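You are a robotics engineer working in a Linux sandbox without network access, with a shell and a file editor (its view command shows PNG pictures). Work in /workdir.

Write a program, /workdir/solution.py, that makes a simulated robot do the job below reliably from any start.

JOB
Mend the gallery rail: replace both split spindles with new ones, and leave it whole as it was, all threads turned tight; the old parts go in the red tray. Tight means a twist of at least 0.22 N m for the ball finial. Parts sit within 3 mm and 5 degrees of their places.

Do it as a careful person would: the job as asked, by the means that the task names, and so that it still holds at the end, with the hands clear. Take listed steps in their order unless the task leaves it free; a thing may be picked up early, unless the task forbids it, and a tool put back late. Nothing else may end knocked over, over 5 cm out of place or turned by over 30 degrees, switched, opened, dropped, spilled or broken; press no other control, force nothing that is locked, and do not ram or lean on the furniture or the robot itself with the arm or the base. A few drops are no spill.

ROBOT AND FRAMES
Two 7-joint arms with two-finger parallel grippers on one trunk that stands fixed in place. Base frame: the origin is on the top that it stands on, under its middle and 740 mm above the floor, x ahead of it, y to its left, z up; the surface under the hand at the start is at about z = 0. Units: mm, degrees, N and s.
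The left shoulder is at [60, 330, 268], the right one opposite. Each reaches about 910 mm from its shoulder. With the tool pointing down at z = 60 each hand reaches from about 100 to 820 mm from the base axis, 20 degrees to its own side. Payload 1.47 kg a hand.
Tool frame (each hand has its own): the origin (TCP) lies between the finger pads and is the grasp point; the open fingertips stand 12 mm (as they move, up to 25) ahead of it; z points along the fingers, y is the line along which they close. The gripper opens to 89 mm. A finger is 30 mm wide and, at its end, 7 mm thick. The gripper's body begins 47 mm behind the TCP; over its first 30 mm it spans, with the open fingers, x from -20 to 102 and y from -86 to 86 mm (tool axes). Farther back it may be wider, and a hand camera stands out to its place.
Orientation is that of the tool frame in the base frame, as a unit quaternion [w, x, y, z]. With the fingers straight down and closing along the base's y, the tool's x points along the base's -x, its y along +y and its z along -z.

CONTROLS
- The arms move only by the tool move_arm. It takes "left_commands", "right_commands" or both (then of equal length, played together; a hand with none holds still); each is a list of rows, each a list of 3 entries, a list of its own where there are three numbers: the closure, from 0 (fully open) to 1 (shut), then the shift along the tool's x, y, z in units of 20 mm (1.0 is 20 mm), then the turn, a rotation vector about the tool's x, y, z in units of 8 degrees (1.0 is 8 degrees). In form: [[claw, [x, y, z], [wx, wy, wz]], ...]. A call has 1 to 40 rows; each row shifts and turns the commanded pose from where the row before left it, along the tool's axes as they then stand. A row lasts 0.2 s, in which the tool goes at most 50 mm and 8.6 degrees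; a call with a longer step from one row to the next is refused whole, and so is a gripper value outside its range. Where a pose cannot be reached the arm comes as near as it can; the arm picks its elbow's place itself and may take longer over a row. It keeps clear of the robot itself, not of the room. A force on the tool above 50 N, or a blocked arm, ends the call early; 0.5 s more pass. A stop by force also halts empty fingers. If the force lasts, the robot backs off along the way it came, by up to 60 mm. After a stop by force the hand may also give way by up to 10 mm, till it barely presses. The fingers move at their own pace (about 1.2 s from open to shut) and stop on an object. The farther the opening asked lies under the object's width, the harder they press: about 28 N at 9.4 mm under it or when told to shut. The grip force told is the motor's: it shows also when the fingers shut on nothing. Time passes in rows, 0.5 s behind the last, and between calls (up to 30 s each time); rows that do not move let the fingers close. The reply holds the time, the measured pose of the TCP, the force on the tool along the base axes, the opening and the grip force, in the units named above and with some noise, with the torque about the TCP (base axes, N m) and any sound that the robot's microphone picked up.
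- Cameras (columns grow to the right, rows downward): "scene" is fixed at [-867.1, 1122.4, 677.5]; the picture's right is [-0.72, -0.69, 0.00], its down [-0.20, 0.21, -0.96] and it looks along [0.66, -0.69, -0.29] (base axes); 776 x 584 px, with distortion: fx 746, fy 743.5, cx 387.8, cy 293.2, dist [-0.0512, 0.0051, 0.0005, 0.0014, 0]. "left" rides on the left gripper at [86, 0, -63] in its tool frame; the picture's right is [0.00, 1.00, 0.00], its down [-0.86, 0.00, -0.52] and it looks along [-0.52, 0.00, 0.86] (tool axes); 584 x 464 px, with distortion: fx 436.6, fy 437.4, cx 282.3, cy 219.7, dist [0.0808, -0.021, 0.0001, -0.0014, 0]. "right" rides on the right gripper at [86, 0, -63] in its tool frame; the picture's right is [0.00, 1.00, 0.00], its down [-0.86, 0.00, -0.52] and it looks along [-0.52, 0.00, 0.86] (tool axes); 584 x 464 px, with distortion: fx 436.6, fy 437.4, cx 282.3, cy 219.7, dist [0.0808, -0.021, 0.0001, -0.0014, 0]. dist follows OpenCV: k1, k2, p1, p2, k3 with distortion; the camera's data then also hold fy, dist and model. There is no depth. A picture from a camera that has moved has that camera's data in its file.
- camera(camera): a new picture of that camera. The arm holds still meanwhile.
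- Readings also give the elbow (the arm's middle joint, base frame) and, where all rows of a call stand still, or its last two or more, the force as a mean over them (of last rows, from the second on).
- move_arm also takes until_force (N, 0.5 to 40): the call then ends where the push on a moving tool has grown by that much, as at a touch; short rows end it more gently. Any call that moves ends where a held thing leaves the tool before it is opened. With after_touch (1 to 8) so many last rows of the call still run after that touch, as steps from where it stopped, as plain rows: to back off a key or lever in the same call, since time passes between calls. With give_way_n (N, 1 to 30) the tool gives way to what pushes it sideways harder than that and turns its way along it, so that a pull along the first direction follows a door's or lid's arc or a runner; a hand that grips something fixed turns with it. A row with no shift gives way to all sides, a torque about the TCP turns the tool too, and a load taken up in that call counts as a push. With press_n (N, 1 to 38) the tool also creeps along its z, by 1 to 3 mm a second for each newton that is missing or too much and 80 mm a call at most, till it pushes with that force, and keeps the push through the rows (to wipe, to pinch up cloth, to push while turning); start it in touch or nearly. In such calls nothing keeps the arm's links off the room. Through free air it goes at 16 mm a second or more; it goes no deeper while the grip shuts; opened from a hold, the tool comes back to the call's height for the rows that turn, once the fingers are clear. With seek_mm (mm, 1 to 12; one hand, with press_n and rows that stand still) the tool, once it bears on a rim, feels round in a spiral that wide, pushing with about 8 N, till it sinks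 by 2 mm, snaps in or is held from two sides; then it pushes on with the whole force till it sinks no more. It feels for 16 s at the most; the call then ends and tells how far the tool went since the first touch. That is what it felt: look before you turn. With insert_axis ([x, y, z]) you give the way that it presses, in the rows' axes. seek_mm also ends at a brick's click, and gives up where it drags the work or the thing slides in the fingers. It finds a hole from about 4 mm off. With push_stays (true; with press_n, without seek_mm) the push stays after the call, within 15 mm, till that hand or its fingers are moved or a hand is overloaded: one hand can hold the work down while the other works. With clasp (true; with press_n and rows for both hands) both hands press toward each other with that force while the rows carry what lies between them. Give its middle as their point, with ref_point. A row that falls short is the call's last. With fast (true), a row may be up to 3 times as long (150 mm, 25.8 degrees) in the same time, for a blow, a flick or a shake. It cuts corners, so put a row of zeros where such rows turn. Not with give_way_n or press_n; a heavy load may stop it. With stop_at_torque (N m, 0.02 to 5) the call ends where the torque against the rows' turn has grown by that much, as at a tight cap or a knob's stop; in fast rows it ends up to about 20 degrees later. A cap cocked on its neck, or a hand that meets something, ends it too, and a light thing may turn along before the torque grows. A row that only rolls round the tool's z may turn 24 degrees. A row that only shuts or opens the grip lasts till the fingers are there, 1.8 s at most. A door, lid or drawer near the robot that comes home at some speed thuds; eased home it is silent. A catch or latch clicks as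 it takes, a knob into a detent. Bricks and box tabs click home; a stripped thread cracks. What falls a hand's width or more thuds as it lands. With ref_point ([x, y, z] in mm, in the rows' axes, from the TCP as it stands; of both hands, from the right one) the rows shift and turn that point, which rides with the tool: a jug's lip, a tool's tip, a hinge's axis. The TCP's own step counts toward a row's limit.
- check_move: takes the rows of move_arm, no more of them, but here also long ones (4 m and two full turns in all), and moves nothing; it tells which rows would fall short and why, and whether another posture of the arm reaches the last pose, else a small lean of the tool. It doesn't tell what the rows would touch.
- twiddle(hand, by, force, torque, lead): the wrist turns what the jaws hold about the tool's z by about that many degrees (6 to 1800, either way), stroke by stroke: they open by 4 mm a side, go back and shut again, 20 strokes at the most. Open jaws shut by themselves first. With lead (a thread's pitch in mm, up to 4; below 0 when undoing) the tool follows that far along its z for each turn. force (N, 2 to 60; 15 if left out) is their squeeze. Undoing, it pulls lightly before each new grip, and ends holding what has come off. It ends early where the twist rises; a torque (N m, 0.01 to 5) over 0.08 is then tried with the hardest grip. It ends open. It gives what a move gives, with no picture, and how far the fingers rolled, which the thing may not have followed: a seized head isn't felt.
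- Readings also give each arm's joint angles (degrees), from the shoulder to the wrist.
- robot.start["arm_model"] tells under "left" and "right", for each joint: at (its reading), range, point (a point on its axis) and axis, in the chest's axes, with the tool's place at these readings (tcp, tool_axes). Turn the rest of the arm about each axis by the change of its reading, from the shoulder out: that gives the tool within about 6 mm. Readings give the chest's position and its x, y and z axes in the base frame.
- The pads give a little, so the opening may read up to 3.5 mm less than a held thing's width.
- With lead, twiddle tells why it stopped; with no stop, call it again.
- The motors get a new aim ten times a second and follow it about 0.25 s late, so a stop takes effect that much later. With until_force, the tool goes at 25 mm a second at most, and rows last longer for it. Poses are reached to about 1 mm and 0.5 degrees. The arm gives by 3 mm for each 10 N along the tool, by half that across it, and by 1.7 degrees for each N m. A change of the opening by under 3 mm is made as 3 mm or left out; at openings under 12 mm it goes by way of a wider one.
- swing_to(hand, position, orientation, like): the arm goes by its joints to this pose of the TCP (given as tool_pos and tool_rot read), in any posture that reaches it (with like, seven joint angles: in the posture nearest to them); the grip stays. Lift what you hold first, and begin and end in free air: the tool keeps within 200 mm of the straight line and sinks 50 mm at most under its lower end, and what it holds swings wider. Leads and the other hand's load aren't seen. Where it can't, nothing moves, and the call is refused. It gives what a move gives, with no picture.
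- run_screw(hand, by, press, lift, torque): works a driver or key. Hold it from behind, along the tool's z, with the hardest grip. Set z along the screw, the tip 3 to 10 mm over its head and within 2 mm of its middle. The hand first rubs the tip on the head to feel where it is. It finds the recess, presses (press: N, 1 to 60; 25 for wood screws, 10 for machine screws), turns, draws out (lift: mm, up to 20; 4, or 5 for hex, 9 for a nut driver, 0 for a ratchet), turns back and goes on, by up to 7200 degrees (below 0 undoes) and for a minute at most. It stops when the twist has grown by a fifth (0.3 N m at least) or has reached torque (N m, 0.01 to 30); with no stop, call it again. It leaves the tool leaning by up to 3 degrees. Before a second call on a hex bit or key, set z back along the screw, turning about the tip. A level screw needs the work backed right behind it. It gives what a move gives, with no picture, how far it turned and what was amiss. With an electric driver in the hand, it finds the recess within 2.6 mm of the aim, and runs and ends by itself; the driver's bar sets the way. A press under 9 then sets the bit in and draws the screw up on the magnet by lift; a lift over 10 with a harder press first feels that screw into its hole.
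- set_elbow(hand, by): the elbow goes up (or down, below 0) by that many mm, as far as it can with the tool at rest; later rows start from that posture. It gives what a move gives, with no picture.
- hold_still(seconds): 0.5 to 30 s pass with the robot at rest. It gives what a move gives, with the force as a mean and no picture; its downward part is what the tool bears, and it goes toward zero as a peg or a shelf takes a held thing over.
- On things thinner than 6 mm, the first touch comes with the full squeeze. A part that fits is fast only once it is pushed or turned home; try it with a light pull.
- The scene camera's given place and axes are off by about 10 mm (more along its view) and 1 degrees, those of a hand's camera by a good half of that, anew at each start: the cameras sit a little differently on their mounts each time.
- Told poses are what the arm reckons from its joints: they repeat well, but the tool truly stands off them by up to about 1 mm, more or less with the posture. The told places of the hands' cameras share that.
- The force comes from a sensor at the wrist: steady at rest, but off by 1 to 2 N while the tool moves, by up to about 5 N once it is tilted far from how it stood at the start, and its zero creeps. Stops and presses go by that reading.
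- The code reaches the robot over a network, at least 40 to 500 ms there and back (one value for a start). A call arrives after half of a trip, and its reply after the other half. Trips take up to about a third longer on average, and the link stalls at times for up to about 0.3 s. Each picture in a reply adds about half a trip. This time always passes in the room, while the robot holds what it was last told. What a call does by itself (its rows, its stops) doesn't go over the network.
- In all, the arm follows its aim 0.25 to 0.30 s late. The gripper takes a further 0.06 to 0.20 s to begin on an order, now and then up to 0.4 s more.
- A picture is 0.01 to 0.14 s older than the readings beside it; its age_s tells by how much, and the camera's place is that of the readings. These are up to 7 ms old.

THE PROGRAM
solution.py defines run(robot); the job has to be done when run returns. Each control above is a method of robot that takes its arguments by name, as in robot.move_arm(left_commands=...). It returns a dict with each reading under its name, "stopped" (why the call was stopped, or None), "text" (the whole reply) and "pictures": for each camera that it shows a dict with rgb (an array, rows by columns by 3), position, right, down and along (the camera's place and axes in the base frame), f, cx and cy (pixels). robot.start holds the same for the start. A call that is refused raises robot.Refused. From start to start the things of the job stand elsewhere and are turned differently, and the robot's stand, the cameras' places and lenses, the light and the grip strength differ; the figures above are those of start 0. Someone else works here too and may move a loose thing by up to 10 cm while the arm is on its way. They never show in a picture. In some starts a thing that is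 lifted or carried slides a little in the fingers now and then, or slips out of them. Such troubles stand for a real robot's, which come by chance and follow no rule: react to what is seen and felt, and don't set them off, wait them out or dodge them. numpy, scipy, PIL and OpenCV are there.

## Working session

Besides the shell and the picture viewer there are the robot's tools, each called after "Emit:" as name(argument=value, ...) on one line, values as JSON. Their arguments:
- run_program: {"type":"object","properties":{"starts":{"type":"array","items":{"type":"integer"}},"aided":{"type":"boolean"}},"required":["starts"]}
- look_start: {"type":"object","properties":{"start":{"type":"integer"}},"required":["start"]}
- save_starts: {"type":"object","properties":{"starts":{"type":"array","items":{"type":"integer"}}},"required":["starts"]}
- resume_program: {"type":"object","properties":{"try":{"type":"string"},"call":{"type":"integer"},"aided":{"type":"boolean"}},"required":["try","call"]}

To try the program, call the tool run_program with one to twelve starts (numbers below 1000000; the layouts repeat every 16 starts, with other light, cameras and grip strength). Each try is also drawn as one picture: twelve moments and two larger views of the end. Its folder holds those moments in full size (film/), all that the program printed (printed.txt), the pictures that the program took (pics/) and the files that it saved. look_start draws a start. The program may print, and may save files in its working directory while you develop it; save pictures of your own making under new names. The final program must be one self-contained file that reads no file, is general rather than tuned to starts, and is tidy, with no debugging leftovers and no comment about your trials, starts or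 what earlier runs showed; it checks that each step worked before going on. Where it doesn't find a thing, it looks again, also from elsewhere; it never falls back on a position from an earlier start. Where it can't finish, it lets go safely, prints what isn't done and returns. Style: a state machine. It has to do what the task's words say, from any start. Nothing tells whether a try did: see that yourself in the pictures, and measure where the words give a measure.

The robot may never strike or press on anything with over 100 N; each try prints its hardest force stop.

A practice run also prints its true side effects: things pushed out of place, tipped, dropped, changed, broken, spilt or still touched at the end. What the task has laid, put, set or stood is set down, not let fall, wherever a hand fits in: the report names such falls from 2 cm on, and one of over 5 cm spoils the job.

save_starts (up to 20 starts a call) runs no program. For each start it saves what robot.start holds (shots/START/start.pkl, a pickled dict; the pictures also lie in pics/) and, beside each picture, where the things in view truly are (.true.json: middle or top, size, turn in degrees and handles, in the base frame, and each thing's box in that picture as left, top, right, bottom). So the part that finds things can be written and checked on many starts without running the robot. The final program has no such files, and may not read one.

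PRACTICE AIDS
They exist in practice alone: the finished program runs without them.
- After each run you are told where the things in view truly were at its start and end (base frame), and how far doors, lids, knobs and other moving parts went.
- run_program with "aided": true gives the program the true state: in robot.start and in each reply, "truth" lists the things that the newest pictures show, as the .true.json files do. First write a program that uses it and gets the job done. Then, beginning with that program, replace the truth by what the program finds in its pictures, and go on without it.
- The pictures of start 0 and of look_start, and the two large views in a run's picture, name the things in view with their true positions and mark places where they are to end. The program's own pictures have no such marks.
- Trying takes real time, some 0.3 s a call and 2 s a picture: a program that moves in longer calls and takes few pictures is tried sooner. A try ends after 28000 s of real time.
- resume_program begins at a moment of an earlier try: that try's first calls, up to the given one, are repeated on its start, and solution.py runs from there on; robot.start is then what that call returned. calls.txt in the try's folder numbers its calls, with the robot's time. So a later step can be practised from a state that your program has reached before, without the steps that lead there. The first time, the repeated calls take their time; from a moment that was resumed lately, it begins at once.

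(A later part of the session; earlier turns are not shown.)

Emit:
run_program(starts=[5122,7334,9177,20010,31019,44416,56001,70013,81230,90127,123456,654328], aided=false)

```text
start 5122: the program ran to its end; ended at 1038 s after 462 calls; force stops 0; side effects: none; picture: runs/050_start5122/film.png
truly, at the start (base frame, mm): turned spindle middle [205.0, 240.0, 67.0], turned -90.0 degrees; turned spindle middle [242.0, 403.0, 65.0], turned -90.0 degrees; turned spindle middle [205.0, 130.0, 67.0], turned -90.0 degrees; turned spindle middle [242.0, 347.0, 65.0], turned -90.0 degrees; turned spindle middle [205.0, -35.0, 67.0], turned -90.0 degrees; turned spindle middle [205.0, -90.0, 67.0], turned -90.0 degrees; handrail middle [205.0, 75.0, 122.0], turned -90.0 degrees; ball finial middle [205.0, 75.0, 157.0], turned -90.0 degrees; split spindle middle [205.0, 185.0, 67.0], turned -90.0 degrees; split spindle middle [205.0, 20.0, 67.0], turned -90.0 degrees; red tray middle [275.0, -245.0, 20.0], turned -90.0 degrees; gallery rail base middle [205.0, 75.0, 72.0], turned -90.0 degrees; rail leaflet middle [602.0, -294.0, 133.0], turned -94.0 degrees
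truly, at the end (base frame, mm): turned spindle middle [204.0, 240.0, 67.0], turned -90.0 degrees; turned spindle middle [205.0, 20.0, 67.0], turned -90.0 degrees; turned spindle middle [205.0, 130.0, 67.0], turned -90.0 degrees; turned spindle middle [205.0, 185.0, 67.0], turned -89.0 degrees; turned spindle middle [206.0, -35.0, 67.0], turned -90.0 degrees; turned spindle middle [206.0, -90.0, 67.0], turned -90.0 degrees; handrail middle [205.0, 75.0, 122.0], turned -90.0 degrees; ball finial middle [205.0, 75.0, 157.0], turned -48.0 degrees; split spindle middle [276.0, -222.0, 15.0], turned 90.0 degrees; split spindle middle [283.0, -259.0, 15.0], turned 90.0 degrees; scrap tray top [275.0, -245.0, 4.0], turned -90.0 degrees; red tray middle [275.0, -245.0, 20.0], turned -90.0 degrees
truly, parts that move: near roller conveyor number twenty-seven roller turns from 0 (shut) to 360 (open) degrees: 0 at the start, 0 to 0 on the way, 0 at the end
DISCARD: the spindle slipped out of the right hand
The rail is mended.

start 7334: the program ran to its end; ended at 827 s after 385 calls; force stops 0; side effects: none; picture: runs/050_start7334/film.png
truly, at the start (base frame, mm): turned spindle middle [205.0, 240.0, 67.0], turned -90.0 degrees; turned spindle middle [242.0, 403.0, 65.0], turned -90.0 degrees; turned spindle middle [205.0, 130.0, 67.0], turned -90.0 degrees; turned spindle middle [242.0, 347.0, 65.0], turned -90.0 degrees; turned spindle middle [205.0, -35.0, 67.0], turned -90.0 degrees; turned spindle middle [205.0, -90.0, 67.0], turned -90.0 degrees; handrail middle [205.0, 75.0, 122.0], turned -90.0 degrees; ball finial middle [205.0, 75.0, 157.0], turned -90.0 degrees; split spindle middle [205.0, 185.0, 67.0], turned -90.0 degrees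; split spindle middle [205.0, 20.0, 67.0], turned -90.0 degrees; scrap tray top [275.0, -245.0, 4.0], turned -90.0 degrees; rail leaflet middle [598.0, -138.0, 133.0], turned -81.0 degrees; red tray middle [275.0, -245.0, 20.0], turned -90.0 degrees; gallery rail base middle [205.0, 75.0, 72.0], turned -90.0 degrees
truly, at the end (base frame, mm): turned spindle middle [205.0, 240.0, 67.0], turned -91.0 degrees; turned spindle middle [205.0, 20.0, 67.0], turned -90.0 degrees; turned spindle middle [205.0, 130.0, 67.0], turned -90.0 degrees; turned spindle middle [205.0, 185.0, 67.0], turned -90.0 degrees; turned spindle middle [205.0, -35.0, 67.0], turned -90.0 degrees; turned spindle middle [205.0, -90.0, 67.0], turned -90.0 degrees; handrail middle [205.0, 75.0, 122.0], turned -90.0 degrees; ball finial middle [205.0, 75.0, 157.0], turned -96.0 degrees; split spindle middle [280.0, -221.0, 15.0], turned 90.0 degrees; split spindle middle [281.0, -275.0, 15.0], turned 90.0 degrees; scrap tray top [275.0, -245.0, 4.0], turned -90.0 degrees; red tray middle [275.0, -245.0, 20.0], turned -90.0 degrees
truly, parts that move: near roller conveyor number twenty-seven roller turns from 0 (shut) to 360 (open) degrees: 0 at the start, 0 to 0 on the way, 0 at the end
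The rail is mended.

start 9177: the program ran to its end; ended at 972 s after 382 calls; force stops 0; side effects: none; picture: runs/050_start9177/film.png
truly, at the start (base frame, mm): turned spindle middle [205.0, 240.0, 67.0], turned -90.0 degrees; turned spindle middle [205.0, 130.0, 67.0], turned -90.0 degrees; turned spindle middle [242.0, 347.0, 65.0], turned -90.0 degrees; turned spindle middle [205.0, -35.0, 67.0], turned -90.0 degrees; turned spindle middle [205.0, -90.0, 67.0], turned -90.0 degrees; handrail middle [205.0, 75.0, 122.0], turned -90.0 degrees; ball finial middle [205.0, 75.0, 157.0], turned -90.0 degrees; split spindle middle [205.0, 185.0, 67.0], turned -90.0 degrees; split spindle middle [205.0, 20.0, 67.0], turned -90.0 degrees; scrap tray top [275.0, -245.0, 4.0], turned -90.0 degrees; rail leaflet middle [562.0, -180.0, 133.0], turned -108.0 degrees; red tray middle [275.0, -245.0, 20.0], turned -90.0 degrees; gallery rail base middle [205.0, 75.0, 72.0], turned -90.0 degrees
truly, at the end (base frame, mm): turned spindle middle [205.0, 240.0, 67.0], turned -90.0 degrees; turned spindle middle [206.0, 20.0, 67.0], turned -90.0 degrees; turned spindle middle [205.0, 130.0, 67.0], turned -90.0 degrees; turned spindle middle [206.0, 185.0, 67.0], turned -90.0 degrees; turned spindle middle [206.0, -35.0, 67.0], turned -90.0 degrees; turned spindle middle [206.0, -90.0, 67.0], turned -90.0 degrees; handrail middle [205.0, 75.0, 122.0], turned -90.0 degrees; ball finial middle [205.0, 76.0, 157.0], turned -48.0 degrees; split spindle middle [279.0, -231.0, 15.0], turned 91.0 degrees; split spindle middle [283.0, -263.0, 15.0], turned 89.0 degrees; scrap tray top [275.0, -245.0, 4.0], turned -90.0 degrees; red tray middle [275.0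, -245.0, 20.0], turned -90.0 degrees
truly, parts that move: near roller conveyor number twenty-seven roller turns from 0 (shut) to 360 (open) degrees: 0 at the start, 0 to 0 on the way, 0 at the end
The rail is mended.

start 20010: the program ran to its end; ended at 917 s after 389 calls; force stops 0; side effects: none; picture: runs/050_start20010/film.png
truly, at the start (base frame, mm): turned spindle middle [205.0, 240.0, 67.0], turned -90.0 degrees; turned spindle middle [242.0, 403.0, 65.0], turned -90.0 degrees; turned spindle middle [205.0, 130.0, 67.0], turned -90.0 degrees; turned spindle middle [242.0, 347.0, 65.0], turned -90.0 degrees; turned spindle middle [205.0, -35.0, 67.0], turned -90.0 degrees; turned spindle middle [205.0, -90.0, 67.0], turned -90.0 degrees; handrail middle [205.0, 75.0, 122.0], turned -90.0 degrees; ball finial middle [205.0, 75.0, 157.0], turned -90.0 degrees; split spindle middle [205.0, 185.0, 67.0], turned -90.0 degrees; split spindle middle [205.0, 20.0, 67.0], turned -90.0 degrees; scrap tray top [275.0, -245.0, 4.0], turned -90.0 degrees; rail leaflet middle [561.0, -86.0, 133.0], turned -93.0 degrees; gallery rail base middle [205.0, 75.0, 72.0], turned -90.0 degrees; red tray middle [275.0, -245.0, 20.0], turned -90.0 degrees
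truly, at the end (base frame, mm): turned spindle middle [205.0, 240.0, 67.0], turned -90.0 degrees; turned spindle middle [205.0, 20.0, 67.0], turned -90.0 degrees; turned spindle middle [205.0, 130.0, 67.0], turned -90.0 degrees; turned spindle middle [205.0, 185.0, 67.0], turned -90.0 degrees; turned spindle middle [205.0, -35.0, 67.0], turned -90.0 degrees; turned spindle middle [205.0, -90.0, 67.0], turned -90.0 degrees; handrail middle [205.0, 75.0, 122.0], turned -90.0 degrees; ball finial middle [205.0, 75.0, 157.0], turned -50.0 degrees; split spindle middle [283.0, -230.0, 15.0], turned 89.0 degrees; split spindle middle [282.0, -274.0, 15.0], turned 92.0 degrees; scrap tray top [275.0, -245.0, 4.0], turned -90.0 degrees; red tray middle [275.0, -245.0, 20.0], turned -90.0 degrees
truly, parts that move: near roller conveyor number twenty-seven roller turns from 0 (shut) to 360 (open) degrees: 0 at the start, 0 to 0 on the way, 0 at the end
The rail is mended.

start 31019: the program ran to its end; ended at 850 s after 383 calls; force stops 0; side effects: none; picture: runs/050_start31019/film.png
truly, at the start (base frame, mm): turned spindle middle [205.0, 240.0, 67.0], turned -90.0 degrees; turned spindle middle [205.0, 130.0, 67.0], turned -90.0 degrees; turned spindle middle [242.0, 347.0, 65.0], turned -90.0 degrees; turned spindle middle [205.0, -35.0, 67.0], turned -90.0 degrees; turned spindle middle [205.0, -90.0, 67.0], turned -90.0 degrees; handrail middle [205.0, 75.0, 122.0], turned -90.0 degrees; ball finial middle [205.0, 75.0, 157.0], turned -90.0 degrees; split spindle middle [205.0, 185.0, 67.0], turned -90.0 degrees; split spindle middle [205.0, 20.0, 67.0], turned -90.0 degrees; scrap tray top [275.0, -245.0, 4.0], turned -90.0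 degrees; red tray middle [275.0, -245.0, 20.0], turned -90.0 degrees; rail leaflet middle [614.0, -265.0, 133.0], turned -90.0 degrees; gallery rail base middle [205.0, 75.0, 72.0], turned -90.0 degrees
truly, at the end (base frame, mm): turned spindle middle [205.0, 240.0, 67.0], turned -90.0 degrees; turned spindle middle [205.0, 20.0, 67.0], turned -90.0 degrees; turned spindle middle [205.0, 130.0, 67.0], turned -90.0 degrees; turned spindle middle [205.0, 185.0, 67.0], turned -91.0 degrees; turned spindle middle [205.0, -35.0, 67.0], turned -90.0 degrees; turned spindle middle [205.0, -90.0, 67.0], turned -90.0 degrees; handrail middle [205.0, 75.0, 122.0], turned -90.0 degrees; ball finial middle [205.0, 75.0, 157.0], turned -82.0 degrees; split spindle middle [280.0, -231.0, 15.0], turned 89.0 degrees; split spindle middle [281.0, -267.0, 15.0], turned 91.0 degrees; scrap tray top [275.0, -245.0, 4.0], turned -90.0 degrees; red tray middle [275.0, -245.0, 20.0], turned -90.0 degrees
truly, parts that move: near roller conveyor number twenty-seven roller turns from 0 (shut) to 360 (open) degrees: 0 at the start, 0 to 0 on the way, 0 at the end
The rail is mended.

start 44416: the program ran to its end; ended at 860 s after 388 calls; force stops 0; side effects: none; picture: runs/050_start44416/film.png
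truly, at the start (base frame, mm): turned spindle middle [205.0, 140.0, 67.0], turned -90.0 degrees; turned spindle middle [205.0, 30.0, 67.0], turned -90.0 degrees; turned spindle middle [242.0, 247.0, 65.0], turned -90.0 degrees; turned spindle middle [205.0, -135.0, 67.0], turned -90.0 degrees; handrail middle [205.0, -25.0, 122.0], turned -90.0 degrees; ball finial middle [205.0, -25.0, 157.0], turned -90.0 degrees; split spindle middle [205.0, 85.0, 67.0], turned -90.0 degrees; split spindle middle [205.0, -80.0, 67.0], turned -90.0 degrees; scrap tray top [275.0, -345.0, 4.0], turned -90.0 degrees; rail leaflet middle [522.0, -345.0, 133.0], turned -79.0 degrees; gallery rail base middle [205.0, -25.0, 72.0], turned -90.0 degrees; red tray middle [275.0, -345.0, 20.0], turned -90.0 degrees
truly, at the end (base frame, mm): turned spindle middle [206.0, 140.0, 67.0], turned -90.0 degrees; turned spindle middle [205.0, -80.0, 67.0], turned -90.0 degrees; turned spindle middle [205.0, 30.0, 67.0], turned -90.0 degrees; turned spindle middle [206.0, 85.0, 67.0], turned -90.0 degrees; turned spindle middle [205.0, -135.0, 67.0], turned -90.0 degrees; turned spindle middle [204.0, -190.0, 67.0], turned -90.0 degrees; handrail middle [205.0, -26.0, 122.0], turned -90.0 degrees; ball finial middle [205.0, -25.0, 157.0], turned -49.0 degrees; split spindle middle [279.0, -322.0, 15.0], turned 92.0 degrees; split spindle middle [280.0, -370.0, 15.0], turned 89.0 degrees; scrap tray top [275.0, -345.0, 4.0], turned -90.0 degrees; rail leaflet middle [522.0, -345.0, 133.0], turned -79.0 degrees; red tray middle [275.0, -345.0, 20.0], turned -90.0 degrees
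truly, parts that move: near roller conveyor number twenty-seven roller turns from 0 (shut) to 360 (open) degrees: 0 at the start, 0 to 0 on the way, 0 at the end
The rail is mended.

start 56001: the program ran to its end; ended at 918 s after 379 calls; force stops 0; side effects: none; picture: runs/050_start56001/film.png
truly, at the start (base frame, mm): turned spindle middle [205.0, 140.0, 67.0], turned -90.0 degrees; turned spindle middle [242.0, 303.0, 65.0], turned -90.0 degrees; turned spindle middle [205.0, 30.0, 67.0], turned -90.0 degrees; turned spindle middle [242.0, 247.0, 65.0], turned -90.0 degrees; turned spindle middle [205.0, -135.0, 67.0], turned -90.0 degrees; handrail middle [205.0, -25.0, 122.0], turned -90.0 degrees; ball finial middle [205.0, -25.0, 157.0], turned -90.0 degrees; split spindle middle [205.0, 85.0, 67.0], turned -90.0 degrees; split spindle middle [205.0, -80.0, 67.0], turned -90.0 degrees; scrap tray top [275.0, -345.0, 4.0], turned -90.0 degrees; gallery rail base middle [205.0, -25.0, 72.0], turned -90.0 degrees; rail leaflet middle [529.0, -299.0, 133.0], turned -94.0 degrees; red tray middle [275.0, -345.0, 20.0], turned -90.0 degrees
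truly, at the end (base frame, mm): turned spindle middle [204.0, 141.0, 67.0], turned -90.0 degrees; turned spindle middle [205.0, -80.0, 67.0], turned -90.0 degrees; turned spindle middle [205.0, 30.0, 67.0], turned -90.0 degrees; turned spindle middle [205.0, 85.0, 67.0], turned -90.0 degrees; turned spindle middle [205.0, -135.0, 67.0], turned -90.0 degrees; turned spindle middle [205.0, -190.0, 67.0], turned -90.0 degrees; handrail middle [205.0, -25.0, 122.0], turned -90.0 degrees; ball finial middle [205.0, -25.0, 157.0], turned -71.0 degrees; split spindle middle [284.0, -321.0, 15.0], turned 90.0 degrees; split spindle middle [283.0, -363.0, 15.0], turned 90.0 degrees; scrap tray top [275.0, -346.0, 4.0], turned -90.0 degrees; red tray middle [275.0, -346.0, 20.0], turned -90.0 degrees; rail leaflet middle [529.0, -299.0, 133.0], turned -94.0 degrees
truly, parts that move: near roller conveyor number twenty-seven roller turns from 0 (shut) to 360 (open) degrees: 0 at the start, 0 to 0 on the way, 0 at the end
The rail is mended.

start 70013: the program ran to its end; ended at 859 s after 387 calls; force stops 0; side effects: none; picture: runs/050_start70013/film.png
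truly, at the start (base frame, mm): turned spindle middle [205.0, 240.0, 67.0], turned -90.0 degrees; turned spindle middle [242.0, 403.0, 65.0], turned -90.0 degrees; turned spindle middle [205.0, 130.0, 67.0], turned -90.0 degrees; turned spindle middle [242.0, 347.0, 65.0], turned -90.0 degrees; turned spindle middle [205.0, -35.0, 67.0], turned -90.0 degrees; turned spindle middle [205.0, -90.0, 67.0], turned -90.0 degrees; handrail middle [205.0, 75.0, 122.0], turned -90.0 degrees; ball finial middle [205.0, 75.0, 157.0], turned -90.0 degrees; split spindle middle [205.0, 185.0, 67.0], turned -90.0 degrees; split spindle middle [205.0, 20.0, 67.0], turned -90.0 degrees; scrap tray top [275.0, -245.0, 4.0], turned -90.0 degrees; rail leaflet middle [578.0, -108.0, 133.0], turned -93.0 degrees; gallery rail base middle [205.0, 75.0, 72.0], turned -90.0 degrees; red tray middle [275.0, -245.0, 20.0], turned -90.0 degrees
truly, at the end (base frame, mm): turned spindle middle [206.0, 240.0, 67.0], turned -90.0 degrees; turned spindle middle [206.0, 21.0, 67.0], turned -90.0 degrees; turned spindle middle [206.0, 130.0, 67.0], turned -90.0 degrees; turned spindle middle [206.0, 185.0, 67.0], turned -90.0 degrees; turned spindle middle [206.0, -34.0, 67.0], turned -90.0 degrees; turned spindle middle [206.0, -89.0, 67.0], turned -90.0 degrees; handrail middle [205.0, 75.0, 122.0], turned -90.0 degrees; ball finial middle [206.0, 76.0, 157.0], turned -65.0 degrees; split spindle middle [281.0, -221.0, 15.0], turned 90.0 degrees; split spindle middle [278.0, -274.0, 15.0], turned 91.0 degrees; scrap tray top [275.0, -245.0, 4.0], turned -90.0 degrees; red tray middle [275.0, -245.0, 20.0], turned -90.0 degrees
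truly, parts that move: near roller conveyor number twenty-seven roller turns from 0 (shut) to 360 (open) degrees: 0 at the start, 0 to 0 on the way, 0 at the end
The rail is mended.

start 81230: the program ran to its end; ended at 872 s after 380 calls; force stops 0; side effects: none; picture: runs/050_start81230/film.png
truly, at the start (base frame, mm): turned spindle middle [205.0, 240.0, 67.0], turned -90.0 degrees; turned spindle middle [242.0, 403.0, 65.0], turned -90.0 degrees; turned spindle middle [205.0, 130.0, 67.0], turned -90.0 degrees; turned spindle middle [242.0, 347.0, 65.0], turned -90.0 degrees; turned spindle middle [205.0, -35.0, 67.0], turned -90.0 degrees; turned spindle middle [205.0, -90.0, 67.0], turned -90.0 degrees; handrail middle [205.0, 75.0, 122.0], turned -90.0 degrees; ball finial middle [205.0, 75.0, 157.0], turned -90.0 degrees; split spindle middle [205.0, 185.0, 67.0], turned -90.0 degrees; split spindle middle [205.0, 20.0, 67.0], turned -90.0 degrees; scrap tray top [275.0, -245.0, 4.0], turned -90.0 degrees; gallery rail base middle [205.0, 75.0, 72.0], turned -90.0 degrees; rail leaflet middle [524.0, -206.0, 133.0], turned -89.0 degrees; red tray middle [275.0, -245.0, 20.0], turned -90.0 degrees
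truly, at the end (base frame, mm): turned spindle middle [205.0, 240.0, 67.0], turned -90.0 degrees; turned spindle middle [205.0, 20.0, 67.0], turned -90.0 degrees; turned spindle middle [205.0, 130.0, 67.0], turned -90.0 degrees; turned spindle middle [205.0, 185.0, 67.0], turned -91.0 degrees; turned spindle middle [205.0, -35.0, 67.0], turned -90.0 degrees; turned spindle middle [205.0, -90.0, 67.0], turned -90.0 degrees; handrail middle [205.0, 74.0, 122.0], turned -90.0 degrees; ball finial middle [205.0, 75.0, 157.0], turned -69.0 degrees; split spindle middle [280.0, -233.0, 15.0], turned 91.0 degrees; split spindle middle [283.0, -262.0, 15.0], turned 89.0 degrees; scrap tray top [275.0, -245.0, 4.0], turned -90.0 degrees; red tray middle [275.0, -245.0, 20.0], turned -90.0 degrees; rail leaflet middle [524.0, -206.0, 133.0], turned -89.0 degrees
truly, parts that move: near roller conveyor number twenty-seven roller turns from 0 (shut) to 360 (open) degrees: 0 at the start, 0 to 0 on the way, 0 at the end
The rail is mended.

start 90127: the program ran to its end; ended at 1036 s after 393 calls; force stops 0; side effects: none; picture: runs/050_start90127/film.png
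truly, at the start (base frame, mm): turned spindle middle [205.0, 240.0, 67.0], turned -90.0 degrees; turned spindle middle [242.0, 403.0, 65.0], turned -90.0 degrees; turned spindle middle [205.0, 130.0, 67.0], turned -90.0 degrees; turned spindle middle [242.0, 347.0, 65.0], turned -90.0 degrees; turned spindle middle [205.0, -35.0, 67.0], turned -90.0 degrees; turned spindle middle [205.0, -90.0, 67.0], turned -90.0 degrees; handrail middle [205.0, 75.0, 122.0], turned -90.0 degrees; ball finial middle [205.0, 75.0, 157.0], turned -90.0 degrees; split spindle middle [205.0, 185.0, 67.0], turned -90.0 degrees; split spindle middle [205.0, 20.0, 67.0], turned -90.0 degrees; scrap tray top [275.0, -245.0, 4.0], turned -90.0 degrees; rail leaflet middle [548.0, -165.0, 133.0], turned -75.0 degrees; gallery rail base middle [205.0, 75.0, 72.0], turned -90.0 degrees; red tray middle [275.0, -245.0, 20.0], turned -90.0 degrees
truly, at the end (base frame, mm): turned spindle middle [204.0, 241.0, 67.0], turned -90.0 degrees; turned spindle middle [205.0, 21.0, 67.0], turned -90.0 degrees; turned spindle middle [205.0, 130.0, 67.0], turned -90.0 degrees; turned spindle middle [205.0, 186.0, 67.0], turned -90.0 degrees; turned spindle middle [205.0, -35.0, 67.0], turned -90.0 degrees; turned spindle middle [205.0, -90.0, 67.0], turned -89.0 degrees; handrail middle [205.0, 75.0, 122.0], turned -90.0 degrees; ball finial middle [205.0, 76.0, 157.0], turned -47.0 degrees; split spindle middle [284.0, -231.0, 15.0], turned 91.0 degrees; split spindle middle [282.0, -270.0, 15.0], turned 95.0 degrees; scrap tray top [275.0, -245.0, 4.0], turned -90.0 degrees; red tray middle [275.0, -245.0, 20.0], turned -90.0 degrees
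truly, parts that move: near roller conveyor number twenty-seven roller turns from 0 (shut) to 360 (open) degrees: 0 at the start, 0 to 0 on the way, 0 at the end
The rail is mended.

start 123456: the program ran to its end; ended at 846 s after 388 calls; force stops 0; side effects: none; picture: runs/050_start123456/film.png
truly, at the start (base frame, mm): turned spindle middle [205.0, 140.0, 67.0], turned -90.0 degrees; turned spindle middle [242.0, 303.0, 65.0], turned -90.0 degrees; turned spindle middle [205.0, 30.0, 67.0], turned -90.0 degrees; turned spindle middle [242.0, 247.0, 65.0], turned -90.0 degrees; turned spindle middle [205.0, -135.0, 67.0], turned -90.0 degrees; turned spindle middle [205.0, -190.0, 67.0], turned -90.0 degrees; handrail middle [205.0, -25.0, 122.0], turned -90.0 degrees; ball finial middle [205.0, -25.0, 157.0], turned -90.0 degrees; split spindle middle [205.0, 85.0, 67.0], turned -90.0 degrees; split spindle middle [205.0, -80.0, 67.0], turned -90.0 degrees; scrap tray top [275.0, -345.0, 4.0], turned -90.0 degrees; rail leaflet middle [522.0, -345.0, 133.0], turned -79.0 degrees; red tray middle [275.0, -345.0, 20.0], turned -90.0 degrees; gallery rail base middle [205.0, -25.0, 72.0], turned -90.0 degrees
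truly, at the end (base frame, mm): turned spindle middle [205.0, 140.0, 67.0], turned -90.0 degrees; turned spindle middle [205.0, -80.0, 67.0], turned -90.0 degrees; turned spindle middle [205.0, 30.0, 67.0], turned -90.0 degrees; turned spindle middle [205.0, 85.0, 67.0], turned -105.0 degrees; turned spindle middle [205.0, -135.0, 67.0], turned -90.0 degrees; turned spindle middle [205.0, -190.0, 67.0], turned -90.0 degrees; handrail middle [205.0, -26.0, 122.0], turned -90.0 degrees; ball finial middle [205.0, -25.0, 157.0], turned -158.0 degrees; split spindle middle [282.0, -316.0, 15.0], turned 87.0 degrees; split spindle middle [279.0, -367.0, 15.0], turned 90.0 degrees; scrap tray top [275.0, -346.0, 4.0], turned -90.0 degrees; rail leaflet middle [522.0, -345.0, 133.0], turned -79.0 degrees; red tray middle [275.0, -346.0, 20.0], turned -90.0 degrees
truly, parts that move: near roller conveyor number twenty-seven roller turns from 0 (shut) to 360 (open) degrees: 0 at the start, 0 to 0 on the way, 0 at the end
The rail is mended.

start 654328: the program ran to its end; ended at 991 s after 380 calls; force stops 0; side effects: none; picture: runs/050_start654328/film.png
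truly, at the start (base frame, mm): turned spindle middle [205.0, 190.0, 67.0], turned -90.0 degrees; turned spindle middle [242.0, 353.0, 65.0], turned -90.0 degrees; turned spindle middle [205.0, 80.0, 67.0], turned -90.0 degrees; turned spindle middle [242.0, 297.0, 65.0], turned -90.0 degrees; turned spindle middle [205.0, -85.0, 67.0], turned -90.0 degrees; turned spindle middle [205.0, -140.0, 67.0], turned -90.0 degrees; handrail middle [205.0, 25.0, 122.0], turned -90.0 degrees; ball finial middle [205.0, 25.0, 157.0], turned -90.0 degrees; split spindle middle [205.0, 135.0, 67.0], turned -90.0 degrees; split spindle middle [205.0, -30.0, 67.0], turned -90.0 degrees; scrap tray top [275.0, -295.0, 4.0], turned -90.0 degrees; rail leaflet middle [528.0, -320.0, 133.0], turned -97.0 degrees; red tray middle [275.0, -295.0, 20.0], turned -90.0 degrees; gallery rail base middle [205.0, 25.0, 72.0], turned -90.0 degrees
truly, at the end (base frame, mm): turned spindle middle [205.0, 189.0, 67.0], turned -90.0 degrees; turned spindle middle [204.0, -31.0, 67.0], turned -90.0 degrees; turned spindle middle [205.0, 79.0, 67.0], turned -90.0 degrees; turned spindle middle [204.0, 134.0, 67.0], turned -90.0 degrees; turned spindle middle [204.0, -86.0, 67.0], turned -90.0 degrees; turned spindle middle [204.0, -141.0, 67.0], turned -90.0 degrees; handrail middle [204.0, 24.0, 122.0], turned -90.0 degrees; ball finial middle [205.0, 24.0, 157.0], turned -71.0 degrees; split spindle middle [281.0, -266.0, 15.0], turned 91.0 degrees; split spindle middle [282.0, -311.0, 15.0], turned 91.0 degrees; scrap tray top [275.0, -295.0, 4.0], turned -90.0 degrees; rail leaflet middle [528.0, -320.0, 133.0], turned -97.0 degrees; red tray middle [275.0, -295.0, 20.0], turned -90.0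 degrees
truly, parts that move: near roller conveyor number twenty-seven roller turns from 0 (shut) to 360 (open) degrees: 0 at the start, 0 to 0 on the way, 0 at the end
The rail is mended.
```

```bash
cd /workdir && cmp solution.py dev/good_048.py && echo same && python3 -m py_compile solution.py && wc -l solution.py
```

```text
same
1562 solution.py
```

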